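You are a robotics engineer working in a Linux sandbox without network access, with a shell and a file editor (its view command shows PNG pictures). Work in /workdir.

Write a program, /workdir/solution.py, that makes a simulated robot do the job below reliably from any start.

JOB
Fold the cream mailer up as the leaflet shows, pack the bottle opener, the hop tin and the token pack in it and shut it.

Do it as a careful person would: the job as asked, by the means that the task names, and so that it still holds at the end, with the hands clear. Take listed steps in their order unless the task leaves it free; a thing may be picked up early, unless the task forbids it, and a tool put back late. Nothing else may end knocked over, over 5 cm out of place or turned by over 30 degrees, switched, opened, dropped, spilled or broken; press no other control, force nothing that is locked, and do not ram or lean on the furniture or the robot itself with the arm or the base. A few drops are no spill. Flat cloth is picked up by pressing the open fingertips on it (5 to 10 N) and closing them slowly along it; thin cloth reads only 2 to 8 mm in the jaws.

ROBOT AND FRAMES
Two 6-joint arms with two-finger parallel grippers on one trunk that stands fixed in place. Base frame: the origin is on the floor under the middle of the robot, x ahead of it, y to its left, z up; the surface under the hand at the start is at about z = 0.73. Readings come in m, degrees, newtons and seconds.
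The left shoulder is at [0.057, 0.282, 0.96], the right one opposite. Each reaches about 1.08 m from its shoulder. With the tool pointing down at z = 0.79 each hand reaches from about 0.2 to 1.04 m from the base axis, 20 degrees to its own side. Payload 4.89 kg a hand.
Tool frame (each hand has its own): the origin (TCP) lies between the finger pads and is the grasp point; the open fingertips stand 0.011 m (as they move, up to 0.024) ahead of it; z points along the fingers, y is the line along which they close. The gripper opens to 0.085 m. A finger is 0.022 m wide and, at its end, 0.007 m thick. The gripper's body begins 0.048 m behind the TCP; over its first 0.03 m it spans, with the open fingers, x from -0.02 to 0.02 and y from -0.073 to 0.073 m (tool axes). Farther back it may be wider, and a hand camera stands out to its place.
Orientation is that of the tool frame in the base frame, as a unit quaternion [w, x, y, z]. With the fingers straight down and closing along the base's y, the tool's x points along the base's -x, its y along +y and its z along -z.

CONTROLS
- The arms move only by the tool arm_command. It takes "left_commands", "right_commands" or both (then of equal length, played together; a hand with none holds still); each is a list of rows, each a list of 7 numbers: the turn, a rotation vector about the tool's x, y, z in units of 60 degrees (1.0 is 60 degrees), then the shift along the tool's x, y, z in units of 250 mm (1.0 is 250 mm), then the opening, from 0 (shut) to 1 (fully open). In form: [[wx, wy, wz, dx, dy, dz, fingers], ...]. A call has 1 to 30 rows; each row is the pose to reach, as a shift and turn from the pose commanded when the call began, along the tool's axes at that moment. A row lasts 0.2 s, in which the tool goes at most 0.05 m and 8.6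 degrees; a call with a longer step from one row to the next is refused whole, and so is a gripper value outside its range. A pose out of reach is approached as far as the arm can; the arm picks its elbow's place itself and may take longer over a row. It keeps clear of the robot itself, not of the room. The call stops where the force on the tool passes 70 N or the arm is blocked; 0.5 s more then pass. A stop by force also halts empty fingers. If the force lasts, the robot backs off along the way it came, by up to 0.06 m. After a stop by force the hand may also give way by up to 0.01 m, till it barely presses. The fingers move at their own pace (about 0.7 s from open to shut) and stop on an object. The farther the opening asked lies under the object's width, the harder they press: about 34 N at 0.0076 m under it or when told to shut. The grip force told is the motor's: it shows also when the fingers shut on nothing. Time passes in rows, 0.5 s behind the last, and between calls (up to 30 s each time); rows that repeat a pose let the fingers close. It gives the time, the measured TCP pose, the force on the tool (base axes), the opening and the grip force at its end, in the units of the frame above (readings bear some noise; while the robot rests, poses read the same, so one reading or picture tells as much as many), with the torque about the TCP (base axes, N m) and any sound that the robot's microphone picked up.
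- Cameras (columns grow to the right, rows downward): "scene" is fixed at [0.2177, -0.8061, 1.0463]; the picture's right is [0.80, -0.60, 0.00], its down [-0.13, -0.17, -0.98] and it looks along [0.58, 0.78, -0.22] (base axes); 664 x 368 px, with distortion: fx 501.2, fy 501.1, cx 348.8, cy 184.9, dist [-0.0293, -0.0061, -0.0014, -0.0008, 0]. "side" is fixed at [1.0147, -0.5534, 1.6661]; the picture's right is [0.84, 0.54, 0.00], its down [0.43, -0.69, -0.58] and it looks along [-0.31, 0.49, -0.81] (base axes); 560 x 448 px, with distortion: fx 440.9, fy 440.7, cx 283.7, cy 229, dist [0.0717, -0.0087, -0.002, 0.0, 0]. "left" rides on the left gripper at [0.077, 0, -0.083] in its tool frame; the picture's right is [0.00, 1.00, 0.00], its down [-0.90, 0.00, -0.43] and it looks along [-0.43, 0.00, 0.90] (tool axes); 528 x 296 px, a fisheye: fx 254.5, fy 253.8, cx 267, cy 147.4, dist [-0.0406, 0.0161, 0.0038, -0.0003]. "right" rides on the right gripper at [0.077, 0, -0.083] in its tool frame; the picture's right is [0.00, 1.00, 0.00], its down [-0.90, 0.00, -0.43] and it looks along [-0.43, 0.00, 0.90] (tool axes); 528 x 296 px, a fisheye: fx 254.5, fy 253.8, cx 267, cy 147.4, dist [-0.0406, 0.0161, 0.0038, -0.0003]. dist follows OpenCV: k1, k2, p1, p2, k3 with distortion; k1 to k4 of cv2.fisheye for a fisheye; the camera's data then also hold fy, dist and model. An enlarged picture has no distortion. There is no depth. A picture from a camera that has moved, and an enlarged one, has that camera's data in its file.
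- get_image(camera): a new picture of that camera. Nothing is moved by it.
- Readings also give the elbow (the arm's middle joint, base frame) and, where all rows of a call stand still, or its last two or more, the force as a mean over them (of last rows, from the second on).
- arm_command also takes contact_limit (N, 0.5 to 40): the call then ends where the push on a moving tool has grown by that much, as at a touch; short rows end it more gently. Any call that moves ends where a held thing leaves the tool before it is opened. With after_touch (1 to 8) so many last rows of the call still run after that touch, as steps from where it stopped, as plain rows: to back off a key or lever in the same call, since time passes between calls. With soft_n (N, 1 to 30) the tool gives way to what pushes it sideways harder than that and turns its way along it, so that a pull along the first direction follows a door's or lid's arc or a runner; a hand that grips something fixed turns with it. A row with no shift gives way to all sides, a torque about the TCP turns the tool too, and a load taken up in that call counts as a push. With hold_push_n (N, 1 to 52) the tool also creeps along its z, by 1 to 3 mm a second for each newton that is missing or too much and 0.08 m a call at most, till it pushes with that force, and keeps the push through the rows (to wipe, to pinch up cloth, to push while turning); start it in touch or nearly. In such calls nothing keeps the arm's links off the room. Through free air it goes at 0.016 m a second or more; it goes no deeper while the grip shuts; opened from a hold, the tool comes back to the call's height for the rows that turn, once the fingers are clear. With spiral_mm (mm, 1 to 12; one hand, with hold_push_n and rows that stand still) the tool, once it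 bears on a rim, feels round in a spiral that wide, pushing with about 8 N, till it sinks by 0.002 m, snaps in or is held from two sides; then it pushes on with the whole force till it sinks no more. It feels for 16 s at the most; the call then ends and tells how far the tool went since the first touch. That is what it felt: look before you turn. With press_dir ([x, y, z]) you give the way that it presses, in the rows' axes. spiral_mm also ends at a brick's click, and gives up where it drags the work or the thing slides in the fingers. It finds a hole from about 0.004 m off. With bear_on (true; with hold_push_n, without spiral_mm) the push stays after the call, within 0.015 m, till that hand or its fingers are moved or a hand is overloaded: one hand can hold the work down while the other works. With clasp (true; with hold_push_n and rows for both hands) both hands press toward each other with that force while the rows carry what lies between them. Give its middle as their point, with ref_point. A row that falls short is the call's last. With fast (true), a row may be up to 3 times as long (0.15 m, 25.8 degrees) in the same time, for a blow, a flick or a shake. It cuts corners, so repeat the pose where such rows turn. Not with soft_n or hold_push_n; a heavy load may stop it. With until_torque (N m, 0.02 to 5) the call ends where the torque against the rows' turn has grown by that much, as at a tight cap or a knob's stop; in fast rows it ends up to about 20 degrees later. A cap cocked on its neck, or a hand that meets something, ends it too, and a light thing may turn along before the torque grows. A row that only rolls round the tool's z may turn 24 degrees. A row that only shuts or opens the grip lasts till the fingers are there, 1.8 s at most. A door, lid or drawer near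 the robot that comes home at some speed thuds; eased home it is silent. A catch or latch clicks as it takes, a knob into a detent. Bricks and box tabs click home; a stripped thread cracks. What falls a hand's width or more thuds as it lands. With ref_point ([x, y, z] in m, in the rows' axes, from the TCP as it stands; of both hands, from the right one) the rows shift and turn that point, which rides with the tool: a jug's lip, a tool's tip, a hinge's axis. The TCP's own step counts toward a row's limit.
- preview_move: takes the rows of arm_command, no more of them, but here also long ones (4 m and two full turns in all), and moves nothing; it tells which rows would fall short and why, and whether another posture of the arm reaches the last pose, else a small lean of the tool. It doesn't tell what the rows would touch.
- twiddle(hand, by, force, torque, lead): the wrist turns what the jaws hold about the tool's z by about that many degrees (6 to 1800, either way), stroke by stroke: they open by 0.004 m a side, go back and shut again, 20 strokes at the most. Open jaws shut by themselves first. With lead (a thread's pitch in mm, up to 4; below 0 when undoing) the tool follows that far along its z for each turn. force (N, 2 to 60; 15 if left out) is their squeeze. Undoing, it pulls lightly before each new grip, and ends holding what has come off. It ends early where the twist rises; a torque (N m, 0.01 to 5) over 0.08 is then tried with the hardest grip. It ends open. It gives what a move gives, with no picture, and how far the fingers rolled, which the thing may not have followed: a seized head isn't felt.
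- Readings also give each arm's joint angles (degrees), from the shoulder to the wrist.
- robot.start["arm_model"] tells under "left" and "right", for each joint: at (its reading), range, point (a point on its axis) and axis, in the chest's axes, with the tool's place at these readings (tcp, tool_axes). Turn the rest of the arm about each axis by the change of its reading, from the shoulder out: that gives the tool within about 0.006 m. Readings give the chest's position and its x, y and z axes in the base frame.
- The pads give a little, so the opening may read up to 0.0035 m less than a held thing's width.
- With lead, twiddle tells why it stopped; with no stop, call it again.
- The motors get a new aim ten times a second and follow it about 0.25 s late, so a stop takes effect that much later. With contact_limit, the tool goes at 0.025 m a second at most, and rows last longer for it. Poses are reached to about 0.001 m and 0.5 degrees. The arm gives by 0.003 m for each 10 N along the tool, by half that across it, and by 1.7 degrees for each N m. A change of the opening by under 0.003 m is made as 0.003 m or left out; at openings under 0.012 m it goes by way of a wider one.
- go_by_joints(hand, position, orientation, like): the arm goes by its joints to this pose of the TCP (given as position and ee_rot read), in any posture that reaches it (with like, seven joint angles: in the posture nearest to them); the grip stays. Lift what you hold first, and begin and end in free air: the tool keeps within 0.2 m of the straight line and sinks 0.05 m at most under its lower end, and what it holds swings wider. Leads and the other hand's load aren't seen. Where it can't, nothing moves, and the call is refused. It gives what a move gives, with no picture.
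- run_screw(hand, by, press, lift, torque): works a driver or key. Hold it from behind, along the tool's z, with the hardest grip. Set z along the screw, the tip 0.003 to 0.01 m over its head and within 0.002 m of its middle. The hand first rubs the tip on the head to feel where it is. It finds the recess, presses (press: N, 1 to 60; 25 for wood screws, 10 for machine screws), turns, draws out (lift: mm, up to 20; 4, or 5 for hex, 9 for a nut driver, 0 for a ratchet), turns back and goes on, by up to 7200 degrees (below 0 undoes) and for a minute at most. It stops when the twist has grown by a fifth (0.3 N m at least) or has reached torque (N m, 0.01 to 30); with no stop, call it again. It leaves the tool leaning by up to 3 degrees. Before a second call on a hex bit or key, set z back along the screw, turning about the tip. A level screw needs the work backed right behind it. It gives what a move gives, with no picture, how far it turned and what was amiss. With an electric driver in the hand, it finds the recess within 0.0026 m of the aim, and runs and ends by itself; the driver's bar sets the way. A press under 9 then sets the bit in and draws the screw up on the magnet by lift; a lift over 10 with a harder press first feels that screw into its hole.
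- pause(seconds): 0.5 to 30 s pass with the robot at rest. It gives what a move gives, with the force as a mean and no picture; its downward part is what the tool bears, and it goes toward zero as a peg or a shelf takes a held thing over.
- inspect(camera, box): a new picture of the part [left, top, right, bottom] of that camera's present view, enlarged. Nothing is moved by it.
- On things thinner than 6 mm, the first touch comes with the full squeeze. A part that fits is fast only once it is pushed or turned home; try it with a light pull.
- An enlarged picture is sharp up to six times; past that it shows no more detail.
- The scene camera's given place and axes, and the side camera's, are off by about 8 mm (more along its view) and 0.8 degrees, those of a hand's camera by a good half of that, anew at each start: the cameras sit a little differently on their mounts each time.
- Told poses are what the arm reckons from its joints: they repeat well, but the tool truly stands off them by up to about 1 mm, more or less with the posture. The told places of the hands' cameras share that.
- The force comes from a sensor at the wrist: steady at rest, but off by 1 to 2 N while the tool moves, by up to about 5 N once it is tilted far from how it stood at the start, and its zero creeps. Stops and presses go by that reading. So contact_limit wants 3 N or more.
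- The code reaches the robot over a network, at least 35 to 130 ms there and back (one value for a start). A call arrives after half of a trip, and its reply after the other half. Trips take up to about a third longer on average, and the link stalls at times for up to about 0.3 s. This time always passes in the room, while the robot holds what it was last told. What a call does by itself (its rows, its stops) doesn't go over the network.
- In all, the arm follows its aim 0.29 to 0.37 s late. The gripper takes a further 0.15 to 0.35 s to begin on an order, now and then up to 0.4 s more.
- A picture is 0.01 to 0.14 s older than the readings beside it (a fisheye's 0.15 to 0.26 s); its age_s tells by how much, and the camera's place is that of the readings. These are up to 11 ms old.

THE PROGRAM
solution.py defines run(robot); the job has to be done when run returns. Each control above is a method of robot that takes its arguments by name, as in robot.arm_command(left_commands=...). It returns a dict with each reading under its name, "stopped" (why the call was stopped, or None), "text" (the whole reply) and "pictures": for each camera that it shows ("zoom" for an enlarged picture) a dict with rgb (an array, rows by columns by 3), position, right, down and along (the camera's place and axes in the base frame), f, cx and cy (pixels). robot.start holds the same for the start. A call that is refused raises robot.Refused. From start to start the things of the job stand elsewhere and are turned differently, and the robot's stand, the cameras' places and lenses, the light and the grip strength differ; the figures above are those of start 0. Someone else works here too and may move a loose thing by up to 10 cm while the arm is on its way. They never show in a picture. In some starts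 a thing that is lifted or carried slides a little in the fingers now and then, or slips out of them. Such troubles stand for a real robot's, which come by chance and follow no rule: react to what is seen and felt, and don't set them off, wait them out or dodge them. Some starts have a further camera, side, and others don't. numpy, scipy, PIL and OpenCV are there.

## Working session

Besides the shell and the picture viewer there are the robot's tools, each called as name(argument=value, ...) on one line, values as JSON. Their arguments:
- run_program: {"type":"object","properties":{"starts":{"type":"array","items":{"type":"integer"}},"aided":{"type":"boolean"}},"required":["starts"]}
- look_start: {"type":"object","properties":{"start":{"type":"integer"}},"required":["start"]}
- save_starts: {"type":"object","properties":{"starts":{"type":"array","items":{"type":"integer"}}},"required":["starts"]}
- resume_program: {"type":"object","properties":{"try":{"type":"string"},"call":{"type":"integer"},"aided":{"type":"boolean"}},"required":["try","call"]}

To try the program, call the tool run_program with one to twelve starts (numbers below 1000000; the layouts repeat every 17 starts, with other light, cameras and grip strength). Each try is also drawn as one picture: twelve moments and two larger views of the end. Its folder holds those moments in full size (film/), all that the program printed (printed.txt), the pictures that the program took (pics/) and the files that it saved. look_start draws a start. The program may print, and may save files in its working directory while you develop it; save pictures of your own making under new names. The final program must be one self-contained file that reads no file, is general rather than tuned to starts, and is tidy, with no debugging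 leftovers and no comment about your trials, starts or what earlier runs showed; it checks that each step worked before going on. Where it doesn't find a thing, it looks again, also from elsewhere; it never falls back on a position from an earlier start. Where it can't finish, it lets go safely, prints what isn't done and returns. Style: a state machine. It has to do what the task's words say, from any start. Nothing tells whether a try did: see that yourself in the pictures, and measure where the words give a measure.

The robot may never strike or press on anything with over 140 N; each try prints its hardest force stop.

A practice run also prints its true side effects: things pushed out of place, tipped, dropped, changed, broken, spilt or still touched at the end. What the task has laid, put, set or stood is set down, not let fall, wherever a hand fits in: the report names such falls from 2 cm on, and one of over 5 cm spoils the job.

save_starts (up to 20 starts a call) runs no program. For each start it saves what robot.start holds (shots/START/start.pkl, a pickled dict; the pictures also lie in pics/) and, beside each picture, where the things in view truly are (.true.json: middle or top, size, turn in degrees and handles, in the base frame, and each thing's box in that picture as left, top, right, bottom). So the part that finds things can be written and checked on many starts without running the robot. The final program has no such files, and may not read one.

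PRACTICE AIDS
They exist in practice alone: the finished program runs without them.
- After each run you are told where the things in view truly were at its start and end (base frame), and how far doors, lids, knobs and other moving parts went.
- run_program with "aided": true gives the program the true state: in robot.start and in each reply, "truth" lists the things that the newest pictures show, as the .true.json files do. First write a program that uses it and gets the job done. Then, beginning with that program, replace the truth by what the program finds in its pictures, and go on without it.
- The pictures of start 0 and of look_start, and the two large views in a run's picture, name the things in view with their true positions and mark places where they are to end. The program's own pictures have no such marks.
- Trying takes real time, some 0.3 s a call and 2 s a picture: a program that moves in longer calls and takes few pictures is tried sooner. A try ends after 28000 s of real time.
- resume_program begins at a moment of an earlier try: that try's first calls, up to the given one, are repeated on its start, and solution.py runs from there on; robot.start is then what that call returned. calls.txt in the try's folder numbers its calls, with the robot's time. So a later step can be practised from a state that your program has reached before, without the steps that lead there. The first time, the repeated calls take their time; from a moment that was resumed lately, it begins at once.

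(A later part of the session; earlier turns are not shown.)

run_program(starts=[349,350,351,352,353,354,355,356,357,361], aided=false)

```text
start 349: the program ran to its end; ended at 631 s after 332 calls; force stops 0; side effects: none; picture: runs/045_start349/film.png
truly, at the start (base frame, m): cream mailer middle [0.646, -0.054, 0.731], turned 3.0 degrees; bottle opener middle [0.512, 0.429, 0.739], turned -170.0 degrees; cream mailer inside top [0.646, -0.05, 0.733], turned 3.0 degrees; hop tin middle [0.666, 0.356, 0.739], turned -137.0 degrees; token pack middle [0.504, -0.274, 0.739], turned 120.0 degrees; leaflet middle [0.857, 0.316, 0.863], turned -83.0 degrees; cream mailer left front ear middle [0.524, -0.153, 0.731], turned to -0.0 degrees (shut 90.0, open 0.0); cream mailer tuck flap middle [0.631, 0.217, 0.731], turned to -0.0 degrees (shut 90.0, open 0.0); cream mailer left outer wall middle [0.511, -0.062, 0.731], turned to 0.0 degrees (shut 90.0, open 0.0); cream mailer left wall top middle [0.476, -0.064, 0.731], turned to 0.0 degrees (shut 90.0, open 0.0); cream mailer front wall middle [0.651, -0.147, 0.731], turned to 0.0 degrees (shut 90.0, open 0.0); cream mailer left inner wall middle [0.442, -0.066, 0.731], turned to 0.0 degrees (shut 90.0, open 0.0); cream mailer left back ear middle [0.514, 0.03, 0.731], turned to 0.0 degrees (shut 90.0, open 0.0); cream mailer right lid wing middle [0.751, 0.137, 0.731], turned to 0.0 degrees (shut 90.0, open 0.0); cream mailer lid middle [0.636, 0.13, 0.731], turned to -0.0 degrees (shut 90.0, open 0.0); cream mailer back wall middle [0.641, 0.039, 0.731], turned to -0.0 degrees (shut 90.0, open 0.0)
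truly, at the end (base frame, m): cream mailer middle [0.557, -0.01, 0.731], turned -89.0 degrees; bottle opener middle [0.596, -0.008, 0.742], turned -89.0 degrees; cream mailer inside top [0.561, -0.01, 0.733], turned -89.0 degrees; hop tin middle [0.54, 0.049, 0.742], turned -133.0 degrees; token pack middle [0.539, -0.037, 0.742], turned 91.0 degrees; cream mailer right wall top middle [0.559, -0.11, 0.795], turned to 86.4 degrees (shut 90.0, open 0.0); cream mailer left wall top middle [0.556, 0.09, 0.795], turned to 83.5 degrees (shut 90.0, open 0.0); cream mailer right front ear middle [0.525, -0.111, 0.762], turned to 89.5 degrees (shut 90.0, open 0.0); cream mailer left front ear middle [0.521, 0.089, 0.762], turned to 89.5 degrees (shut 90.0, open 0.0); cream mailer right lid wing middle [0.56, -0.101, 0.769], turned to 92.6 degrees (shut 90.0, open 0.0); cream mailer right outer wall middle [0.559, -0.114, 0.763], turned to 89.6 degrees (shut 90.0, open 0.0); cream mailer left lid wing middle [0.556, 0.081, 0.769], turned to 91.5 degrees (shut 90.0, open 0.0); cream mailer right inner wall middle [0.559, -0.106, 0.764], turned to 92.9 degrees (shut 90.0, open 0.0); cream mailer left outer wall middle [0.556, 0.093, 0.763], turned to 89.6 degrees (shut 90.0, open 0.0); cream mailer left inner wall middle [0.556, 0.086, 0.764], turned to 95.8 degrees (shut 90.0, open 0.0); cream mailer right back ear middle [0.593, -0.11, 0.761], turned to 89.6 degrees (shut 90.0, open 0.0)
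truly, parts that move: cream mailer left front ear turns from 90 (shut) to 0 (open) degrees: -0 at the start, -12.5 to 141.6 on the way, 89.5 at the end; cream mailer tuck flap turns from 90 (shut) to 0 (open) degrees: -0 at the start, -0 to 116.3 on the way, 88.4 at the end; cream mailer left outer wall turns from 90 (shut) to 0 (open) degrees: 0 at the start, 0 to 90.4 on the way, 89.6 at the end; cream mailer left wall top turns from 90 (shut) to 0 (open) degrees: 0 at the start, -0.8 to 98.4 on the way, 83.5 at the end; cream mailer front wall turns from 90 (shut) to 0 (open) degrees: 0 at the start, -0.2 to 140.8 on the way, 89.2 at the end; cream mailer left inner wall turns from 90 (shut) to 0 (open) degrees: 0 at the start, 0 to 109 on the way, 95.8 at the end; cream mailer left back ear turns from 90 (shut) to 0 (open) degrees: 0 at the start, -46.2 to 144.6 on the way, 89.6 at the end; cream mailer right lid wing turns from 90 (shut) to 0 (open) degrees: 0 at the start, 0 to 163.3 on the way, 92.6 at the end
The mailer is folded, packed and shut.

start 350: the program ran to its end; ended at 594 s after 314 calls; force stops 0; side effects: none; picture: runs/045_start350/film.png
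truly, at the start (base frame, m): cream mailer middle [0.541, 0.013, 0.731], turned -143.0 degrees; bottle opener middle [0.64, 0.315, 0.739], turned 101.0 degrees; cream mailer inside top [0.544, 0.01, 0.733], turned -143.0 degrees; hop tin middle [0.412, 0.289, 0.739], turned 101.0 degrees; token pack middle [0.595, -0.328, 0.739], turned 28.0 degrees; cream mailer right lid wing middle [0.562, -0.205, 0.731], turned to 0.0 degrees (shut 90.0, open 0.0); cream mailer tuck flap middle [0.706, -0.204, 0.731], turned to -0.0 degrees (shut 90.0, open 0.0); cream mailer lid middle [0.653, -0.134, 0.731], turned to -0.0 degrees (shut 90.0, open 0.0); cream mailer right back ear middle [0.496, -0.137, 0.731], turned to 0.0 degrees (shut 90.0, open 0.0); cream mailer back wall middle [0.598, -0.061, 0.731], turned to -0.0 degrees (shut 90.0, open 0.0); cream mailer left lid wing middle [0.746, -0.065, 0.731], turned to 0.0 degrees (shut 90.0, open 0.0); cream mailer right outer wall middle [0.434, -0.069, 0.731], turned to 0.0 degrees (shut 90.0, open 0.0); cream mailer left back ear middle [0.698, 0.017, 0.731], turned to 0.0 degrees (shut 90.0, open 0.0); cream mailer right wall top middle [0.406, -0.09, 0.731], turned to 0.0 degrees (shut 90.0, open 0.0); leaflet middle [0.887, 0.227, 0.863], turned -91.0 degrees; cream mailer right inner wall middle [0.379, -0.111, 0.731], turned to 0.0 degrees (shut 90.0, open 0.0)
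truly, at the end (base frame, m): cream mailer middle [0.547, -0.067, 0.731], turned -89.0 degrees; bottle opener middle [0.584, -0.067, 0.742], turned -89.0 degrees; cream mailer inside top [0.551, -0.067, 0.733], turned -89.0 degrees; hop tin middle [0.532, -0.009, 0.742], turned 101.0 degrees; token pack middle [0.531, -0.094, 0.742], turned 91.0 degrees; cream mailer left wall top middle [0.546, 0.034, 0.794], turned to 92.2 degrees (shut 90.0, open 0.0); cream mailer right wall top middle [0.549, -0.167, 0.795], turned to 88.4 degrees (shut 90.0, open 0.0); cream mailer left front ear middle [0.512, 0.033, 0.762], turned to 89.5 degrees (shut 90.0, open 0.0); cream mailer right front ear middle [0.514, -0.167, 0.762], turned to 89.5 degrees (shut 90.0, open 0.0); cream mailer left lid wing middle [0.546, 0.025, 0.769], turned to 91.7 degrees (shut 90.0, open 0.0); cream mailer right lid wing middle [0.549, -0.158, 0.769], turned to 91.5 degrees (shut 90.0, open 0.0); cream mailer left outer wall middle [0.546, 0.037, 0.763], turned to 89.6 degrees (shut 90.0, open 0.0); cream mailer right outer wall middle [0.549, -0.17, 0.763], turned to 89.6 degrees (shut 90.0, open 0.0); cream mailer left inner wall middle [0.546, 0.03, 0.763], turned to 87.2 degrees (shut 90.0, open 0.0); cream mailer right inner wall middle [0.549, -0.163, 0.764], turned to 90.9 degrees (shut 90.0, open 0.0); cream mailer left back ear middle [0.579, 0.034, 0.761], turned to 89.6 degrees (shut 90.0, open 0.0)
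truly, parts that move: cream mailer right lid wing turns from 90 (shut) to 0 (open) degrees: 0 at the start, 0 to 161.5 on the way, 91.5 at the end; cream mailer tuck flap turns from 90 (shut) to 0 (open) degrees: -0 at the start, -0 to 116.9 on the way, 88.5 at the end; cream mailer lid turns from 90 (shut) to 0 (open) degrees: -0 at the start, -5.9 to 91.1 on the way, 91.1 at the end; cream mailer right back ear turns from 90 (shut) to 0 (open) degrees: 0 at the start, -51.3 to 143.7 on the way, 89.5 at the end; cream mailer back wall turns from 90 (shut) to 0 (open) degrees: -0 at the start, -0.4 to 153.9 on the way, 91.1 at the end; cream mailer left lid wing turns from 90 (shut) to 0 (open) degrees: 0 at the start, 0 to 161.6 on the way, 91.7 at the end; cream mailer right outer wall turns from 90 (shut) to 0 (open) degrees: 0 at the start, 0 to 90.4 on the way, 89.6 at the end; cream mailer left back ear turns from 90 (shut) to 0 (open) degrees: 0 at the start, -51.3 to 146.7 on the way, 89.6 at the end
clear_away ['bottle opener']: it slipped out of the jaws
pack ['token pack']: the jaws missed it
The mailer is folded, packed and shut.

start 351: the program ran to its end; ended at 603 s after 307 calls; force stops 0; side effects: none; picture: runs/045_start351/film.png
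truly, at the start (base frame, m): cream mailer middle [0.746, -0.173, 0.731], turned 16.0 degrees; bottle opener middle [0.715, 0.293, 0.739], turned 65.0 degrees; cream mailer inside top [0.745, -0.17, 0.733], turned 16.0 degrees; hop tin middle [0.54, 0.29, 0.739], turned 137.0 degrees; token pack middle [0.814, -0.467, 0.739], turned -158.0 degrees; cream mailer tuck flap middle [0.669, 0.088, 0.731], turned to -0.0 degrees (shut 90.0, open 0.0); cream mailer left front ear middle [0.65, -0.298, 0.731], turned to -0.0 degrees (shut 90.0, open 0.0); cream mailer left inner wall middle [0.55, -0.231, 0.731], turned to 0.0 degrees (shut 90.0, open 0.0); cream mailer left wall top middle [0.583, -0.222, 0.731], turned to 0.0 degrees (shut 90.0, open 0.0); cream mailer left lid wing middle [0.583, -0.028, 0.731], turned to 0.0 degrees (shut 90.0, open 0.0); cream mailer left outer wall middle [0.617, -0.212, 0.731], turned to 0.0 degrees (shut 90.0, open 0.0); cream mailer lid middle [0.694, 0.003, 0.731], turned to -0.0 degrees (shut 90.0, open 0.0); cream mailer left back ear middle [0.598, -0.122, 0.731], turned to 0.0 degrees (shut 90.0, open 0.0); cream mailer front wall middle [0.772, -0.262, 0.731], turned to 0.0 degrees (shut 90.0, open 0.0); cream mailer back wall middle [0.72, -0.084, 0.731], turned to -0.0 degrees (shut 90.0, open 0.0); cream mailer right lid wing middle [0.804, 0.037, 0.731], turned to 0.0 degrees (shut 90.0, open 0.0)
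truly, at the end (base frame, m): cream mailer middle [0.607, 0.003, 0.731], turned -89.0 degrees; bottle opener middle [0.645, 0.003, 0.742], turned -90.0 degrees; cream mailer inside top [0.611, 0.003, 0.733], turned -89.0 degrees; hop tin middle [0.585, 0.062, 0.742], turned 137.0 degrees; token pack middle [0.587, -0.026, 0.742], turned -89.0 degrees; cream mailer left wall top middle [0.606, 0.103, 0.795], turned to 88.6 degrees (shut 90.0, open 0.0); cream mailer right wall top middle [0.608, -0.097, 0.794], turned to 91.1 degrees (shut 90.0, open 0.0); cream mailer left front ear middle [0.571, 0.103, 0.762], turned to 89.5 degrees (shut 90.0, open 0.0); cream mailer right front ear middle [0.574, -0.097, 0.762], turned to 89.5 degrees (shut 90.0, open 0.0); cream mailer left lid wing middle [0.606, 0.095, 0.769], turned to 91.5 degrees (shut 90.0, open 0.0); cream mailer right lid wing middle [0.608, -0.088, 0.769], turned to 91.9 degrees (shut 90.0, open 0.0); cream mailer left outer wall middle [0.605, 0.107, 0.763], turned to 89.6 degrees (shut 90.0, open 0.0); cream mailer right outer wall middle [0.608, -0.1, 0.763], turned to 89.6 degrees (shut 90.0, open 0.0); cream mailer left inner wall middle [0.606, 0.1, 0.764], turned to 90.7 degrees (shut 90.0, open 0.0); cream mailer right inner wall middle [0.608, -0.093, 0.763], turned to 88.2 degrees (shut 90.0, open 0.0); cream mailer left back ear middle [0.639, 0.104, 0.761], turned to 89.6 degrees (shut 90.0, open 0.0)
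truly, parts that move: cream mailer tuck flap turns from 90 (shut) to 0 (open) degrees: -0 at the start, -0 to 117 on the way, 88.6 at the end; cream mailer left front ear turns from 90 (shut) to 0 (open) degrees: -0 at the start, -13.3 to 145.7 on the way, 89.5 at the end; cream mailer left inner wall turns from 90 (shut) to 0 (open) degrees: 0 at the start, 0 to 109 on the way, 90.7 at the end; cream mailer left wall top turns from 90 (shut) to 0 (open) degrees: 0 at the start, -0.2 to 99 on the way, 88.6 at the end; cream mailer left lid wing turns from 90 (shut) to 0 (open) degrees: 0 at the start, 0 to 161.7 on the way, 91.5 at the end; cream mailer left outer wall turns from 90 (shut) to 0 (open) degrees: 0 at the start, -0.1 to 90.4 on the way, 89.6 at the end; cream mailer lid turns from 90 (shut) to 0 (open) degrees: -0 at the start, -5.7 to 91 on the way, 91 at the end; cream mailer left back ear turns from 90 (shut) to 0 (open) degrees: 0 at the start, -46.5 to 146.3 on the way, 89.6 at the end
pack ['hop tin']: the jaws missed it
The mailer is folded, packed and shut.

start 352: the program ran to its end; ended at 662 s after 360 calls; force stops 0; side effects: none; picture: runs/045_start352/film.png
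truly, at the start (base frame, m): cream mailer middle [0.582, -0.063, 0.731], turned 134.0 degrees; bottle opener middle [0.621, 0.235, 0.739], turned 9.0 degrees; cream mailer inside top [0.579, -0.066, 0.733], turned 134.0 degrees; hop tin middle [0.436, 0.278, 0.739], turned 13.0 degrees; token pack middle [0.678, -0.348, 0.739], turned -145.0 degrees; cream mailer left inner wall middle [0.723, -0.211, 0.731], turned to 0.0 degrees (shut 90.0, open 0.0); cream mailer left wall top middle [0.699, -0.186, 0.731], turned to 0.0 degrees (shut 90.0, open 0.0); cream mailer left back ear middle [0.603, -0.219, 0.731], turned to 0.0 degrees (shut 90.0, open 0.0); cream mailer left outer wall middle [0.675, -0.161, 0.731], turned to 0.0 degrees (shut 90.0, open 0.0); cream mailer right front ear middle [0.561, 0.092, 0.731], turned to -0.0 degrees (shut 90.0, open 0.0); cream mailer left lid wing middle [0.527, -0.274, 0.731], turned to 0.0 degrees (shut 90.0, open 0.0); cream mailer right inner wall middle [0.442, 0.085, 0.731], turned to 0.0 degrees (shut 90.0, open 0.0); cream mailer right wall top middle [0.465, 0.06, 0.731], turned to 0.0 degrees (shut 90.0, open 0.0); cream mailer left front ear middle [0.736, -0.092, 0.731], turned to -0.0 degrees (shut 90.0, open 0.0); cream mailer right outer wall middle [0.489, 0.035, 0.731], turned to 0.0 degrees (shut 90.0, open 0.0); beer mat carton middle [1.0, -0.47, 0.757], turned -81.0 degrees
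truly, at the end (base frame, m): cream mailer middle [0.551, -0.075, 0.731], turned -89.0 degrees; bottle opener middle [0.588, -0.071, 0.742], turned -88.0 degrees; cream mailer inside top [0.555, -0.075, 0.733], turned -89.0 degrees; hop tin middle [0.534, -0.015, 0.742], turned 11.0 degrees; token pack middle [0.534, -0.101, 0.742], turned -89.0 degrees; cream mailer right wall top middle [0.553, -0.175, 0.794], turned to 90.7 degrees (shut 90.0, open 0.0); cream mailer left wall top middle [0.549, 0.025, 0.795], turned to 86.5 degrees (shut 90.0, open 0.0); cream mailer right front ear middle [0.519, -0.176, 0.762], turned to 89.5 degrees (shut 90.0, open 0.0); cream mailer left front ear middle [0.515, 0.025, 0.762], turned to 89.5 degrees (shut 90.0, open 0.0); cream mailer right lid wing middle [0.553, -0.165, 0.769], turned to 93.2 degrees (shut 90.0, open 0.0); cream mailer left lid wing middle [0.549, 0.017, 0.769], turned to 90.1 degrees (shut 90.0, open 0.0); cream mailer right outer wall middle [0.553, -0.178, 0.763], turned to 89.6 degrees (shut 90.0, open 0.0); cream mailer left outer wall middle [0.549, 0.029, 0.763], turned to 89.6 degrees (shut 90.0, open 0.0); cream mailer right inner wall middle [0.553, -0.171, 0.763], turned to 88.7 degrees (shut 90.0, open 0.0); cream mailer left inner wall middle [0.549, 0.022, 0.764], turned to 92.8 degrees (shut 90.0, open 0.0); cream mailer left back ear middle [0.582, 0.026, 0.761], turned to 89.6 degrees (shut 90.0, open 0.0)
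truly, parts that move: cream mailer left inner wall turns from 90 (shut) to 0 (open) degrees: 0 at the start, 0 to 102.9 on the way, 92.8 at the end; cream mailer left wall top turns from 90 (shut) to 0 (open) degrees: 0 at the start, -0.9 to 99.2 on the way, 86.5 at the end; cream mailer left back ear turns from 90 (shut) to 0 (open) degrees: 0 at the start, -54.4 to 147.5 on the way, 89.6 at the end; cream mailer left outer wall turns from 90 (shut) to 0 (open) degrees: 0 at the start, -0.1 to 90.4 on the way, 89.6 at the end; cream mailer right front ear turns from 90 (shut) to 0 (open) degrees: -0 at the start, -10.4 to 147.5 on the way, 89.5 at the end; cream mailer left lid wing turns from 90 (shut) to 0 (open) degrees: 0 at the start, 0 to 159.6 on the way, 90.1 at the end; cream mailer right inner wall turns from 90 (shut) to 0 (open) degrees: 0 at the start, 0 to 110.2 on the way, 88.7 at the end; cream mailer right wall top turns from 90 (shut) to 0 (open) degrees: 0 at the start, -0.1 to 99.6 on the way, 90.7 at the end
clear_away ['token pack']: a finger came down on something
clear_away ['token pack']: stopped in row 5 (right hand): the held thing left the tool; the commanded pose is now the measured one
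roll_side_wall [-1]: the front wall slid in the jaws
The mailer is folded, packed and shut.

start 353: the program ran to its end; ended at 575 s after 294 calls; force stops 0; side effects: none; picture: runs/045_start353/film.png
truly, at the start (base frame, m): cream mailer middle [0.636, -0.07, 0.731], turned -73.0 degrees; bottle opener middle [0.554, 0.347, 0.739], turned 25.0 degrees; cream mailer inside top [0.64, -0.069, 0.733], turned -73.0 degrees; hop tin middle [0.781, 0.19, 0.739], turned -6.0 degrees; token pack middle [0.689, -0.385, 0.739], turned -135.0 degrees; cream mailer left inner wall middle [0.578, 0.126, 0.731], turned to 0.0 degrees (shut 90.0, open 0.0); cream mailer left wall top middle [0.588, 0.093, 0.731], turned to 0.0 degrees (shut 90.0, open 0.0); cream mailer left outer wall middle [0.598, 0.059, 0.731], turned to 0.0 degrees (shut 90.0, open 0.0); cream mailer left front ear middle [0.512, 0.026, 0.731], turned to -0.0 degrees (shut 90.0, open 0.0); cream mailer right inner wall middle [0.694, -0.266, 0.731], turned to 0.0 degrees (shut 90.0, open 0.0); cream mailer right wall top middle [0.685, -0.233, 0.731], turned to 0.0 degrees (shut 90.0, open 0.0); cream mailer right outer wall middle [0.675, -0.199, 0.731], turned to 0.0 degrees (shut 90.0, open 0.0); cream mailer left back ear middle [0.688, 0.078, 0.731], turned to 0.0 degrees (shut 90.0, open 0.0); cream mailer right front ear middle [0.585, -0.218, 0.731], turned to -0.0 degrees (shut 90.0, open 0.0); cream mailer right back ear middle [0.76, -0.166, 0.731], turned to 0.0 degrees (shut 90.0, open 0.0); cream mailer left lid wing middle [0.781, 0.094, 0.731], turned to 0.0 degrees (shut 90.0, open 0.0)
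truly, at the end (base frame, m): cream mailer middle [0.574, 0.002, 0.731], turned -89.0 degrees; bottle opener middle [0.613, 0.005, 0.742], turned -89.0 degrees; cream mailer inside top [0.578, 0.002, 0.733], turned -89.0 degrees; hop tin middle [0.558, 0.061, 0.742], turned -7.0 degrees; token pack middle [0.555, -0.024, 0.742], turned -89.0 degrees; cream mailer right wall top middle [0.576, -0.098, 0.795], turned to 90.3 degrees (shut 90.0, open 0.0); cream mailer left wall top middle [0.572, 0.102, 0.795], turned to 84.5 degrees (shut 90.0, open 0.0); cream mailer right front ear middle [0.541, -0.099, 0.762], turned to 89.5 degrees (shut 90.0, open 0.0); cream mailer left front ear middle [0.537, 0.102, 0.762], turned to 89.5 degrees (shut 90.0, open 0.0); cream mailer right lid wing middle [0.576, -0.089, 0.769], turned to 91.6 degrees (shut 90.0, open 0.0); cream mailer left lid wing middle [0.572, 0.093, 0.769], turned to 92.4 degrees (shut 90.0, open 0.0); cream mailer right outer wall middle [0.576, -0.101, 0.763], turned to 89.6 degrees (shut 90.0, open 0.0); cream mailer left outer wall middle [0.572, 0.106, 0.763], turned to 89.6 degrees (shut 90.0, open 0.0); cream mailer right inner wall middle [0.575, -0.094, 0.763], turned to 89.0 degrees (shut 90.0, open 0.0); cream mailer left inner wall middle [0.572, 0.099, 0.764], turned to 94.8 degrees (shut 90.0, open 0.0); cream mailer left back ear middle [0.605, 0.103, 0.761], turned to 89.6 degrees (shut 90.0, open 0.0)
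truly, parts that move: cream mailer left inner wall turns from 90 (shut) to 0 (open) degrees: 0 at the start, 0 to 108.9 on the way, 94.8 at the end; cream mailer left wall top turns from 90 (shut) to 0 (open) degrees: 0 at the start, -0.3 to 99.5 on the way, 84.5 at the end; cream mailer left outer wall turns from 90 (shut) to 0 (open) degrees: 0 at the start, -0.1 to 90.4 on the way, 89.6 at the end; cream mailer left front ear turns from 90 (shut) to 0 (open) degrees: -0 at the start, -13.5 to 142.6 on the way, 89.5 at the end; cream mailer right inner wall turns from 90 (shut) to 0 (open) degrees: 0 at the start, -0.1 to 105.3 on the way, 89 at the end; cream mailer right wall top turns from 90 (shut) to 0 (open) degrees: 0 at the start, 0 to 99.6 on the way, 90.3 at the end; cream mailer right outer wall turns from 90 (shut) to 0 (open) degrees: 0 at the start, 0 to 90.4 on the way, 89.6 at the end; cream mailer left back ear turns from 90 (shut) to 0 (open) degrees: 0 at the start, -47.9 to 146.8 on the way, 89.6 at the end
The mailer is folded, packed and shut.

start 354: the program ran to its end; ended at 605 s after 305 calls; force stops 1, the hardest at 70 N; side effects: none; picture: runs/045_start354/film.png
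truly, at the start (base frame, m): cream mailer middle [0.745, 0.015, 0.731], turned -128.0 degrees; bottle opener middle [0.691, 0.363, 0.739], turned 135.0 degrees; cream mailer inside top [0.748, 0.013, 0.733], turned -128.0 degrees; hop tin middle [0.604, 0.194, 0.739], turned -126.0 degrees; token pack middle [0.815, -0.507, 0.739], turned -147.0 degrees; cream mailer right inner wall middle [0.62, -0.146, 0.731], turned to 0.0 degrees (shut 90.0, open 0.0); cream mailer right wall top middle [0.641, -0.119, 0.731], turned to 0.0 degrees (shut 90.0, open 0.0); cream mailer left front ear middle [0.75, 0.172, 0.731], turned to -0.0 degrees (shut 90.0, open 0.0); cream mailer right back ear middle [0.74, -0.141, 0.731], turned to 0.0 degrees (shut 90.0, open 0.0); cream mailer right outer wall middle [0.663, -0.092, 0.731], turned to 0.0 degrees (shut 90.0, open 0.0); cream mailer right lid wing middle [0.822, -0.189, 0.731], turned to 0.0 degrees (shut 90.0, open 0.0); cream mailer front wall middle [0.671, 0.072, 0.731], turned to 0.0 degrees (shut 90.0, open 0.0); cream mailer left outer wall middle [0.827, 0.122, 0.731], turned to 0.0 degrees (shut 90.0, open 0.0); cream mailer left wall top middle [0.849, 0.15, 0.731], turned to 0.0 degrees (shut 90.0, open 0.0); cream mailer right front ear middle [0.595, -0.03, 0.731], turned to -0.0 degrees (shut 90.0, open 0.0); cream mailer left inner wall middle [0.869, 0.177, 0.731], turned to 0.0 degrees (shut 90.0, open 0.0)
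truly, at the end (base frame, m): cream mailer middle [0.625, -0.087, 0.731], turned -89.0 degrees; bottle opener middle [0.663, -0.088, 0.742], turned -89.0 degrees; cream mailer inside top [0.629, -0.087, 0.733], turned -89.0 degrees; hop tin middle [0.607, -0.028, 0.742], turned -125.0 degrees; token pack middle [0.608, -0.113, 0.742], turned -89.0 degrees; cream mailer right wall top middle [0.626, -0.187, 0.795], turned to 89.7 degrees (shut 90.0, open 0.0); cream mailer left wall top middle [0.624, 0.013, 0.795], turned to 85.9 degrees (shut 90.0, open 0.0); cream mailer right front ear middle [0.591, -0.187, 0.762], turned to 89.5 degrees (shut 90.0, open 0.0); cream mailer left front ear middle [0.589, 0.013, 0.762], turned to 89.5 degrees (shut 90.0, open 0.0); cream mailer right lid wing middle [0.626, -0.179, 0.769], turned to 91.3 degrees (shut 90.0, open 0.0); cream mailer left lid wing middle [0.624, 0.005, 0.769], turned to 91.1 degrees (shut 90.0, open 0.0); cream mailer right outer wall middle [0.626, -0.191, 0.763], turned to 89.6 degrees (shut 90.0, open 0.0); cream mailer left outer wall middle [0.624, 0.016, 0.763], turned to 89.6 degrees (shut 90.0, open 0.0); cream mailer right inner wall middle [0.625, -0.183, 0.764], turned to 89.7 degrees (shut 90.0, open 0.0); cream mailer left inner wall middle [0.624, 0.009, 0.764], turned to 93.5 degrees (shut 90.0, open 0.0); cream mailer right back ear middle [0.659, -0.187, 0.761], turned to 89.6 degrees (shut 90.0, open 0.0)
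truly, parts that move: cream mailer right inner wall turns from 90 (shut) to 0 (open) degrees: 0 at the start, 0 to 108.1 on the way, 89.7 at the end; cream mailer right wall top turns from 90 (shut) to 0 (open) degrees: 0 at the start, 0 to 99.6 on the way, 89.7 at the end; cream mailer left front ear turns from 90 (shut) to 0 (open) degrees: -0 at the start, -4.5 to 144.3 on the way, 89.5 at the end; cream mailer right back ear turns from 90 (shut) to 0 (open) degrees: 0 at the start, -51.3 to 142.9 on the way, 89.6 at the end; cream mailer right outer wall turns from 90 (shut) to 0 (open) degrees: 0 at the start, 0 to 90.4 on the way, 89.6 at the end; cream mailer right lid wing turns from 90 (shut) to 0 (open) degrees: 0 at the start, 0 to 160.9 on the way, 91.3 at the end; cream mailer front wall turns from 90 (shut) to 0 (open) degrees: 0 at the start, -0.4 to 135.7 on the way, 89.2 at the end; cream mailer left outer wall turns from 90 (shut) to 0 (open) degrees: 0 at the start, -0.1 to 90.4 on the way, 89.6 at the end
raise_front_wall []: stopped in row 14 (left hand): the force on the tool passed its limit at 70 N (the readings are from after the stop); the commanded pose is now the measured one
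The mailer is folded, packed and shut.

start 355: the program ran to its end; ended at 537 s after 289 calls; force stops 1, the hardest at 70 N; side effects: none; picture: runs/045_start355/film.png
truly, at the start (base frame, m): cream mailer middle [0.585, -0.022, 0.731], turned -99.0 degrees; bottle opener middle [0.768, 0.25, 0.739], turned 153.0 degrees; cream mailer inside top [0.589, -0.023, 0.733], turned -99.0 degrees; hop tin middle [0.787, 0.351, 0.739], turned -169.0 degrees; token pack middle [0.737, -0.346, 0.739], turned 63.0 degrees; cream mailer right back ear middle [0.655, -0.163, 0.731], turned to 0.0 degrees (shut 90.0, open 0.0); cream mailer right inner wall middle [0.552, -0.224, 0.731], turned to 0.0 degrees (shut 90.0, open 0.0); cream mailer right wall top middle [0.557, -0.19, 0.731], turned to 0.0 degrees (shut 90.0, open 0.0); cream mailer right lid wing middle [0.749, -0.167, 0.731], turned to 0.0 degrees (shut 90.0, open 0.0); cream mailer right outer wall middle [0.563, -0.156, 0.731], turned to 0.0 degrees (shut 90.0, open 0.0); cream mailer right front ear middle [0.474, -0.133, 0.731], turned to -0.0 degrees (shut 90.0, open 0.0); cream mailer back wall middle [0.677, -0.038, 0.731], turned to -0.0 degrees (shut 90.0, open 0.0); cream mailer lid middle [0.767, -0.053, 0.731], turned to -0.0 degrees (shut 90.0, open 0.0); cream mailer tuck flap middle [0.854, -0.067, 0.731], turned to -0.0 degrees (shut 90.0, open 0.0); cream mailer left inner wall middle [0.619, 0.179, 0.731], turned to 0.0 degrees (shut 90.0, open 0.0); cream mailer front wall middle [0.494, -0.007, 0.731], turned to 0.0 degrees (shut 90.0, open 0.0)
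truly, at the end (base frame, m): cream mailer middle [0.554, -0.01, 0.731], turned -90.0 degrees; bottle opener middle [0.59, -0.009, 0.742], turned -90.0 degrees; cream mailer inside top [0.558, -0.01, 0.733], turned -90.0 degrees; hop tin middle [0.533, 0.049, 0.742], turned -170.0 degrees; token pack middle [0.535, -0.036, 0.742], turned 91.0 degrees; cream mailer right wall top middle [0.554, -0.11, 0.795], turned to 89.7 degrees (shut 90.0, open 0.0); cream mailer left wall top middle [0.553, 0.09, 0.795], turned to 88.7 degrees (shut 90.0, open 0.0); cream mailer right front ear middle [0.52, -0.111, 0.762], turned to 89.5 degrees (shut 90.0, open 0.0); cream mailer left front ear middle [0.519, 0.09, 0.762], turned to 89.5 degrees (shut 90.0, open 0.0); cream mailer right lid wing middle [0.555, -0.102, 0.769], turned to 91.2 degrees (shut 90.0, open 0.0); cream mailer left lid wing middle [0.554, 0.081, 0.769], turned to 90.7 degrees (shut 90.0, open 0.0); cream mailer right outer wall middle [0.554, -0.114, 0.763], turned to 89.6 degrees (shut 90.0, open 0.0); cream mailer left outer wall middle [0.553, 0.093, 0.763], turned to 89.6 degrees (shut 90.0, open 0.0); cream mailer right inner wall middle [0.554, -0.107, 0.764], turned to 89.6 degrees (shut 90.0, open 0.0); cream mailer left inner wall middle [0.553, 0.086, 0.764], turned to 90.7 degrees (shut 90.0, open 0.0); cream mailer right back ear middle [0.588, -0.11, 0.761], turned to 89.6 degrees (shut 90.0, open 0.0)
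truly, parts that move: cream mailer right back ear turns from 90 (shut) to 0 (open) degrees: 0 at the start, -57.3 to 144.3 on the way, 89.6 at the end; cream mailer right inner wall turns from 90 (shut) to 0 (open) degrees: 0 at the start, 0 to 109.8 on the way, 89.6 at the end; cream mailer right wall top turns from 90 (shut) to 0 (open) degrees: 0 at the start, 0 to 99.6 on the way, 89.7 at the end; cream mailer right lid wing turns from 90 (shut) to 0 (open) degrees: 0 at the start, 0 to 161 on the way, 91.2 at the end; cream mailer right outer wall turns from 90 (shut) to 0 (open) degrees: 0 at the start, -0.2 to 90.4 on the way, 89.6 at the end; cream mailer right front ear turns from 90 (shut) to 0 (open) degrees: -0 at the start, -3.5 to 146.3 on the way, 89.5 at the end; cream mailer back wall turns from 90 (shut) to 0 (open) degrees: -0 at the start, -0 to 155.7 on the way, 90.9 at the end; cream mailer lid turns from 90 (shut) to 0 (open) degrees: -0 at the start, -5.5 to 91.3 on the way, 91.3 at the end
raise_front_wall []: stopped in row 14 (left hand): the force on the tool passed its limit at 70 N (the readings are from after the stop); the commanded pose is now the measured one
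pack ['bottle opener']: stopped in row 4 (left hand): the held thing left the tool; the commanded pose is now the measured one
The mailer is folded, packed and shut.

start 356: the program ran to its end; ended at 269 s after 130 calls; force stops 2, the hardest at 70 N; side effects: none; picture: runs/045_start356/film.png
truly, at the start (base frame, m): cream mailer middle [0.673, 0.059, 0.731], turned -61.0 degrees; bottle opener middle [0.698, 0.429, 0.739], turned -13.0 degrees; cream mailer inside top [0.677, 0.061, 0.733], turned -61.0 degrees; hop tin middle [0.848, 0.42, 0.739], turned -122.0 degrees; token pack middle [0.704, -0.313, 0.739], turned 86.0 degrees; cream mailer right front ear middle [0.654, -0.097, 0.731], turned to -0.0 degrees (shut 90.0, open 0.0); cream mailer left inner wall middle [0.575, 0.238, 0.731], turned to 0.0 degrees (shut 90.0, open 0.0); cream mailer front wall middle [0.592, 0.014, 0.731], turned to 0.0 degrees (shut 90.0, open 0.0); cream mailer left wall top middle [0.592, 0.208, 0.731], turned to 0.0 degrees (shut 90.0, open 0.0); cream mailer left back ear middle [0.692, 0.215, 0.731], turned to 0.0 degrees (shut 90.0, open 0.0); cream mailer left outer wall middle [0.608, 0.177, 0.731], turned to 0.0 degrees (shut 90.0, open 0.0); cream mailer left lid wing middle [0.78, 0.249, 0.731], turned to 0.0 degrees (shut 90.0, open 0.0); cream mailer right outer wall middle [0.738, -0.059, 0.731], turned to 0.0 degrees (shut 90.0, open 0.0); cream mailer right wall top middle [0.755, -0.09, 0.731], turned to 0.0 degrees (shut 90.0, open 0.0); cream mailer right inner wall middle [0.771, -0.12, 0.731], turned to 0.0 degrees (shut 90.0, open 0.0); cream mailer left front ear middle [0.532, 0.127, 0.731], turned to -0.0 degrees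 (shut 90.0, open 0.0)
truly, at the end (base frame, m): cream mailer middle [0.616, -0.011, 0.732], turned -90.0 degrees; bottle opener middle [0.698, 0.429, 0.739], turned -13.0 degrees; cream mailer inside top [0.62, -0.011, 0.733], turned -90.0 degrees; hop tin middle [0.848, 0.42, 0.739], turned -122.0 degrees; token pack middle [0.76, -0.364, 0.739], turned 86.0 degrees; cream mailer right lid wing middle [0.692, -0.127, 0.854], turned to 0.1 degrees (shut 90.0, open 0.0); cream mailer left lid wing middle [0.694, 0.104, 0.854], turned to 0.9 degrees (shut 90.0, open 0.0); cream mailer right front ear middle [0.57, -0.112, 0.769], turned to 87.2 degrees (shut 90.0, open 0.0); cream mailer left front ear middle [0.545, 0.117, 0.76], turned to -0.4 degrees (shut 90.0, open 0.0); cream mailer tuck flap middle [0.703, -0.012, 0.941], turned to 0.4 degrees (shut 90.0, open 0.0); cream mailer right back ear middle [0.654, -0.116, 0.765], turned to 80.4 degrees (shut 90.0, open 0.0); cream mailer lid middle [0.693, -0.011, 0.853], turned to 0.7 degrees (shut 90.0, open 0.0); cream mailer left wall top middle [0.617, 0.159, 0.732], turned to -0.4 degrees (shut 90.0, open 0.0); cream mailer right wall top middle [0.615, -0.181, 0.732], turned to 0.2 degrees (shut 90.0, open 0.0); cream mailer left inner wall middle [0.618, 0.193, 0.732], turned to 1.0 degrees (shut 90.0, open 0.0); cream mailer right outer wall middle [0.615, -0.146, 0.731], turned to -0.0 degrees (shut 90.0, open 0.0)
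truly, parts that move: cream mailer right front ear turns from 90 (shut) to 0 (open) degrees: -0 at the start, -6.2 to 146.1 on the way, 87.2 at the end; cream mailer left inner wall turns from 90 (shut) to 0 (open) degrees: 0 at the start, 0 to 1.2 on the way, 1 at the end; cream mailer front wall turns from 90 (shut) to 0 (open) degrees: 0 at the start, 0 to 136.7 on the way, 70.8 at the end; cream mailer left wall top turns from 90 (shut) to 0 (open) degrees: 0 at the start, -0.4 to 3.6 on the way, -0.4 at the end; cream mailer left back ear turns from 90 (shut) to 0 (open) degrees: 0 at the start, -45.2 to 0.8 on the way, -21.5 at the end; cream mailer left outer wall turns from 90 (shut) to 0 (open) degrees: 0 at the start, -0.1 to 2.1 on the way, 0 at the end; cream mailer left lid wing turns from 90 (shut) to 0 (open) degrees: 0 at the start, 0 to 1.1 on the way, 0.9 at the end; cream mailer right outer wall turns from 90 (shut) to 0 (open) degrees: 0 at the start, 0 to 0.2 on the way, -0 at the end
raise_front_wall []: stopped in row 7 (left hand): the force on the tool passed its limit at 70 N (the readings are from after the stop); the commanded pose is now the measured one
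raise_front_wall []: stopped in row 14 (left hand): the force on the tool passed its limit at 70 N (the readings are from after the stop); the commanded pose is now the measured one
Not done: folding the mailer, packing the bottle opener, packing the hop tin, packing the token pack, shutting the lid

start 357: the program ran to its end; ended at 279 s after 180 calls; force stops 0; side effects: none; picture: runs/045_start357/film.png
truly, at the start (base frame, m): cream mailer middle [0.806, -0.091, 0.731], turned 43.0 degrees; bottle opener middle [0.862, 0.229, 0.739], turned -94.0 degrees; cream mailer inside top [0.803, -0.088, 0.733], turned 43.0 degrees; hop tin middle [0.66, 0.359, 0.739], turned -175.0 degrees; token pack middle [0.735, -0.421, 0.739], turned 179.0 degrees; cream mailer left inner wall middle [0.656, -0.229, 0.731], turned to 0.0 degrees (shut 90.0, open 0.0); cream mailer left wall top middle [0.681, -0.206, 0.731], turned to 0.0 degrees (shut 90.0, open 0.0); cream mailer left back ear middle [0.65, -0.11, 0.731], turned to 0.0 degrees (shut 90.0, open 0.0); cream mailer left outer wall middle [0.707, -0.183, 0.731], turned to 0.0 degrees (shut 90.0, open 0.0); cream mailer left lid wing middle [0.596, -0.033, 0.731], turned to 0.0 degrees (shut 90.0, open 0.0); cream mailer tuck flap middle [0.622, 0.109, 0.731], turned to -0.0 degrees (shut 90.0, open 0.0); cream mailer left front ear middle [0.774, -0.245, 0.731], turned to -0.0 degrees (shut 90.0, open 0.0); cream mailer back wall middle [0.743, -0.023, 0.731], turned to -0.0 degrees (shut 90.0, open 0.0); cream mailer right lid wing middle [0.766, 0.123, 0.731], turned to 0.0 degrees (shut 90.0, open 0.0); cream mailer lid middle [0.681, 0.045, 0.731], turned to -0.0 degrees (shut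 90.0, open 0.0); cream mailer front wall middle [0.869, -0.16, 0.731], turned to 0.0 degrees (shut 90.0, open 0.0)
truly, at the end (base frame, m): cream mailer middle [0.739, -0.106, 0.731], turned 11.0 degrees; bottle opener middle [0.862, 0.229, 0.739], turned -94.0 degrees; cream mailer inside top [0.738, -0.102, 0.733], turned 11.0 degrees; hop tin middle [0.66, 0.359, 0.739], turned -175.0 degrees; token pack middle [0.735, -0.421, 0.739], turned 179.0 degrees; cream mailer left lid wing middle [0.59, 0.054, 0.732], turned to 0.0 degrees (shut 90.0, open 0.0); cream mailer left front ear middle [0.631, -0.22, 0.732], turned to 0.0 degrees (shut 90.0, open 0.0); cream mailer lid middle [0.704, 0.075, 0.731], turned to 0.0 degrees (shut 90.0, open 0.0); cream mailer left back ear middle [0.596, -0.04, 0.732], turned to 0.0 degrees (shut 90.0, open 0.0); cream mailer tuck flap middle [0.687, 0.161, 0.732], turned to 0.0 degrees (shut 90.0, open 0.0); cream mailer back wall middle [0.721, -0.015, 0.731], turned to -0.0 degrees (shut 90.0, open 0.0); cream mailer front wall middle [0.757, -0.197, 0.732], turned to 0.1 degrees (shut 90.0, open 0.0); cream mailer left outer wall middle [0.606, -0.132, 0.732], turned to 0.0 degrees (shut 90.0, open 0.0); cream mailer left wall top middle [0.572, -0.139, 0.732], turned to -0.0 degrees (shut 90.0, open 0.0); cream mailer left inner wall middle [0.538, -0.145, 0.732], turned to 0.0 degrees (shut 90.0, open 0.0); cream mailer right lid wing middle [0.817, 0.098, 0.732], turned to 0.0 degrees (shut 90.0, open 0.0)
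truly, parts that move: cream mailer left inner wall turns from 90 (shut) to 0 (open) degrees: 0 at the start, -0.2 to 0 on the way, 0 at the end; cream mailer left wall top turns from 90 (shut) to 0 (open) degrees: 0 at the start, -0.1 to 0 on the way, -0 at the end; cream mailer left back ear turns from 90 (shut) to 0 (open) degrees: 0 at the start, 0 to 0 on the way, 0 at the end; cream mailer left outer wall turns from 90 (shut) to 0 (open) degrees: 0 at the start, 0 to 0.1 on the way, 0 at the end; cream mailer left lid wing turns from 90 (shut) to 0 (open) degrees: 0 at the start, 0 to 0 on the way, 0 at the end; cream mailer tuck flap turns from 90 (shut) to 0 (open) degrees: -0 at the start, -0 to -0 on the way, 0 at the end; cream mailer left front ear turns from 90 (shut) to 0 (open) degrees: -0 at the start, -0 to -0 on the way, 0 at the end; cream mailer back wall turns from 90 (shut) to 0 (open) degrees: -0 at the start, -0.2 to -0 on the way, -0 at the end
Not done: folding the mailer, packing the bottle opener, packing the hop tin, packing the token pack, shutting the lid

start 361: the program ran to its end; ended at 604 s after 321 calls; force stops 1, the hardest at 70 N; side effects: none; picture: runs/045_start361/film.png
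truly, at the start (base frame, m): cream mailer middle [0.79, 0.266, 0.731], turned 152.0 degrees; bottle opener middle [0.807, 0.569, 0.739], turned -4.0 degrees; cream mailer inside top [0.788, 0.263, 0.733], turned 152.0 degrees; hop tin middle [0.845, 0.476, 0.739], turned 173.0 degrees; token pack middle [0.887, -0.203, 0.739], turned 37.0 degrees; cream mailer right inner wall middle [0.609, 0.361, 0.731], turned to 0.0 degrees (shut 90.0, open 0.0); cream mailer tuck flap middle [0.664, 0.025, 0.731], turned to -0.0 degrees (shut 90.0, open 0.0); cream mailer right wall top middle [0.639, 0.345, 0.731], turned to 0.0 degrees (shut 90.0, open 0.0); cream mailer right front ear middle [0.719, 0.407, 0.731], turned to -0.0 degrees (shut 90.0, open 0.0); cream mailer right outer wall middle [0.67, 0.329, 0.731], turned to 0.0 degrees (shut 90.0, open 0.0); cream mailer lid middle [0.704, 0.103, 0.731], turned to -0.0 degrees (shut 90.0, open 0.0); cream mailer left lid wing middle [0.806, 0.049, 0.731], turned to 0.0 degrees (shut 90.0, open 0.0); cream mailer right back ear middle [0.634, 0.244, 0.731], turned to 0.0 degrees (shut 90.0, open 0.0); cream mailer right lid wing middle [0.601, 0.155, 0.731], turned to 0.0 degrees (shut 90.0, open 0.0); cream mailer back wall middle [0.746, 0.184, 0.731], turned to -0.0 degrees (shut 90.0, open 0.0); cream mailer left back ear middle [0.86, 0.126, 0.731], turned to 0.0 degrees (shut 90.0, open 0.0)
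truly, at the end (base frame, m): cream mailer middle [0.661, -0.007, 0.731], turned -89.0 degrees; bottle opener middle [0.699, -0.004, 0.742], turned -90.0 degrees; cream mailer inside top [0.665, -0.007, 0.733], turned -89.0 degrees; hop tin middle [0.642, 0.054, 0.742], turned 173.0 degrees; token pack middle [0.644, -0.033, 0.742], turned 91.0 degrees; cream mailer right wall top middle [0.662, -0.107, 0.795], turned to 86.3 degrees (shut 90.0, open 0.0); cream mailer left wall top middle [0.659, 0.093, 0.795], turned to 85.7 degrees (shut 90.0, open 0.0); cream mailer right front ear middle [0.628, -0.108, 0.762], turned to 89.5 degrees (shut 90.0, open 0.0); cream mailer left front ear middle [0.625, 0.093, 0.762], turned to 89.5 degrees (shut 90.0, open 0.0); cream mailer right lid wing middle [0.663, -0.098, 0.769], turned to 92.5 degrees (shut 90.0, open 0.0); cream mailer left lid wing middle [0.66, 0.084, 0.769], turned to 91.4 degrees (shut 90.0, open 0.0); cream mailer right outer wall middle [0.662, -0.111, 0.763], turned to 89.6 degrees (shut 90.0, open 0.0); cream mailer right inner wall middle [0.662, -0.103, 0.764], turned to 93.0 degrees (shut 90.0, open 0.0); cream mailer left outer wall middle [0.659, 0.096, 0.763], turned to 89.6 degrees (shut 90.0, open 0.0); cream mailer left inner wall middle [0.659, 0.089, 0.764], turned to 93.6 degrees (shut 90.0, open 0.0); cream mailer left back ear middle [0.693, 0.094, 0.761], turned to 89.6 degrees (shut 90.0, open 0.0)
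truly, parts that move: cream mailer right inner wall turns from 90 (shut) to 0 (open) degrees: 0 at the start, 0 to 110 on the way, 93 at the end; cream mailer tuck flap turns from 90 (shut) to 0 (open) degrees: -0 at the start, -0 to 118.4 on the way, 88.5 at the end; cream mailer right wall top turns from 90 (shut) to 0 (open) degrees: 0 at the start, -0.1 to 99.6 on the way, 86.3 at the end; cream mailer right front ear turns from 90 (shut) to 0 (open) degrees: -0 at the start, -3.2 to 146.9 on the way, 89.5 at the end; cream mailer right outer wall turns from 90 (shut) to 0 (open) degrees: 0 at the start, -0.1 to 90.4 on the way, 89.6 at the end; cream mailer lid turns from 90 (shut) to 0 (open) degrees: -0 at the start, -5.6 to 91.1 on the way, 91.1 at the end; cream mailer left lid wing turns from 90 (shut) to 0 (open) degrees: 0 at the start, 0 to 161 on the way, 91.4 at the end; cream mailer right back ear turns from 90 (shut) to 0 (open) degrees: 0 at the start, -50.9 to 143.5 on the way, 89.6 at the end
clear_away ['token pack']: a finger came down on something
raise_front_wall []: stopped in row 14 (left hand): the force on the tool passed its limit at 70 N (the readings are from after the stop); the commanded pose is now the measured one
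The mailer is folded, packed and shut.
```

```bash
cd /workdir && cp solution.py final_045.py; for s in 354 355 356 361; do echo $s; awk '{printf "%s:%s%s ", $1,$2,($4=="get_image"?"i":($4=="pause"?"p":""))}' runs/045_start$s/calls.txt | tr ' ' '\n' | sed -n 20,125p | tr '\n' ' ' | cut -c1-1000; echo; done
```

```text
354
20:28.9 21:30.3 22:31.7 23:31.9i 24:34.5 25:34.6i 26:34.7i 27:37.9 28:38.0i 29:38.1i 30:39.6 31:40.8 32:42.0 33:43.0 34:47.8 35:49.2 36:51.4 37:51.5i 38:51.6i 39:56.7 40:56.8i 41:56.9i 42:58.5 43:59.6 44:60.9 45:61.9 46:64.2 47:65.7 48:67.8 49:68.0i 50:68.1i 51:71.4 52:72.6 53:75.4 54:78.9 55:80.3 56:82.5 57:82.5i 58:82.7i 59:87.5 60:89.1 61:90.2 62:94.2 63:96.0 64:97.8 65:99.4 66:100.8 67:104.8 68:106.0 69:111.2 70:113.2 71:114.4 72:117.0 73:119.4 74:121.8 75:136.3p 76:138.5 77:142.7 78:144.5 79:144.6i 80:144.7i 81:150.9 82:152.5 83:154.3 84:156.5 85:160.5 86:164.1p 87:166.1 88:170.7 89:174.3p 90:176.3 91:178.6 92:180.2 93:181.4 94:185.1 95:185.1i 96:185.3i 97:191.2 98:192.8 99:194.4 100:196.6 101:200.6 102:208.2p 103:210.2 104:212.5 105:214.1 106:215.3 107:218.9 108:219.0i 109:219.1i 110:224.8 111:226.3 112:228.1 113:230.3 114:234.3 115:237.9p 116:239.9 117:244.5 118:248.1p 119:250.1 120:252.3 121:253.7 122:254.9 123:258.5 124:258.6i 125:258.8i 

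355
20:23.7 21:24.9 22:27.0 23:27.0i 24:27.1i 25:30.3 26:31.3 27:34.0 28:37.5 29:39.4 30:41.4 31:41.5i 32:41.5i 33:46.9 34:48.3 35:49.4 36:53.2 37:54.9 38:56.5 39:58.0 40:59.8 41:63.9 42:65.0 43:69.8 44:71.7 45:72.7 46:76.0 47:78.3 48:80.5 49:95.1p 50:96.9 51:101.2 52:102.8 53:102.8i 54:102.9i 55:110.1 56:111.8 57:113.4 58:115.5 59:119.3 60:122.8p 61:124.7 62:129.2 63:132.7p 64:134.6 65:136.6 66:137.9 67:138.9 68:142.4 69:142.4i 70:142.5i 71:148.7 72:150.7 73:152.4 74:154.4 75:158.3 76:161.8p 77:163.7 78:168.1 79:171.7p 80:173.5 81:175.6 82:177.0 83:178.1 84:181.6 85:181.6i 86:181.7i 87:188.3 88:189.8 89:191.4 90:194.5 91:195.7 92:197.1 93:198.6 94:199.6 95:201.0 96:203.7 97:206.1 98:207.4 99:208.4 100:210.1 101:211.7 102:212.6 103:214.5 104:216.1 105:217.8 106:218.8 107:219.9 108:221.2 109:222.2 110:223.9 111:226.1 112:227.8 113:229.6 114:231.1 115:232.2 116:235.6 117:235.7i 118:235.7i 119:241.1 120:242.5 121:243.4 122:245.2 123:246.7 124:247.7 125:248.9 

356
20:29.9 21:31.3 22:32.6 23:32.8i 24:35.4 25:35.6i 26:35.8i 27:39.1 28:39.3i 29:39.4i 30:40.9 31:42.1 32:43.2 33:44.2 34:49.6 35:51.0 36:53.2 37:53.3i 38:53.4i 39:56.6 40:56.8i 41:56.9i 42:58.4 43:59.5 44:60.7 45:61.6 46:63.2 47:64.6 48:66.8 49:67.0i 50:67.1i 51:70.5 52:71.7 53:74.4 54:76.5 55:77.6 56:79.8 57:79.9i 58:80.1i 59:83.8 60:84.9 61:86.5 62:90.1 63:91.2 64:93.4 65:93.6i 66:93.7i 67:98.5 68:100.3 69:101.7 70:105.5 71:107.5 72:109.3 73:110.8 74:112.4 75:116.4 76:117.5 77:122.5 78:124.5 79:125.7 80:129.2 81:131.5 82:133.9 83:148.5p 84:150.5 85:154.7 86:156.5 87:156.7i 88:156.8i 89:162.8 90:164.6 91:166.2 92:168.3 93:173.2 94:176.8p 95:178.8 96:183.4 97:187.0p 98:189.0 99:191.3 100:192.6 101:193.8 102:197.3 103:197.5i 104:197.7i 105:203.8 106:205.9 107:207.5 108:209.7 109:213.6 110:221.2p 111:223.2 112:225.4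 113:226.7 114:227.8 115:231.4 116:231.6i 117:231.7i 118:237.4 119:239.2 120:240.8 121:242.9 122:246.9 123:258.6p 124:260.5 125:262.7 

361
20:26.0i 21:29.7 22:29.8i 23:31.6 24:33.1 25:35.2 26:37.1 27:38.5 28:39.8 29:41.1 30:42.9 31:43.0i 32:46.2 33:46.3i 34:46.5i 35:49.7 36:49.8i 37:49.9i 38:51.3 39:52.4 40:53.5 41:54.4 42:61.0 43:62.3 44:65.0 45:65.3i 46:65.4i 47:70.9 48:71.0i 49:71.2i 50:72.7 51:73.8 52:74.8 53:75.7 54:78.4 55:79.7 56:82.3 57:82.4i 58:82.6i 59:86.9 60:87.0i 61:87.1i 62:88.7 63:89.8 64:90.8 65:91.7 66:98.4 67:100.3 68:101.6 69:103.7 70:103.8i 71:103.9i 72:108.9 73:109.0i 74:109.1i 75:110.5 76:111.6 77:112.7 78:113.6 79:116.2 80:117.7 81:119.8 82:119.9i 83:120.0i 84:123.3 85:124.4 86:127.1 87:130.5 88:131.8 89:133.9 90:134.0i 91:134.1i 92:138.9 93:140.4 94:142.1 95:145.8 96:147.5 97:149.2 98:150.7 99:152.1 100:156.0 101:157.1 102:162.0 103:163.9 104:164.9 105:168.2 106:170.5 107:172.8 108:187.4p 109:189.3 110:193.6 111:195.2 112:195.3i 113:195.5i 114:202.3 115:204.0 116:205.9 117:208.0 118:211.8 119:215.4p 120:217.4 121:221.8 122:225.4p 123:227.3 124:229.4 125:230.7 
```

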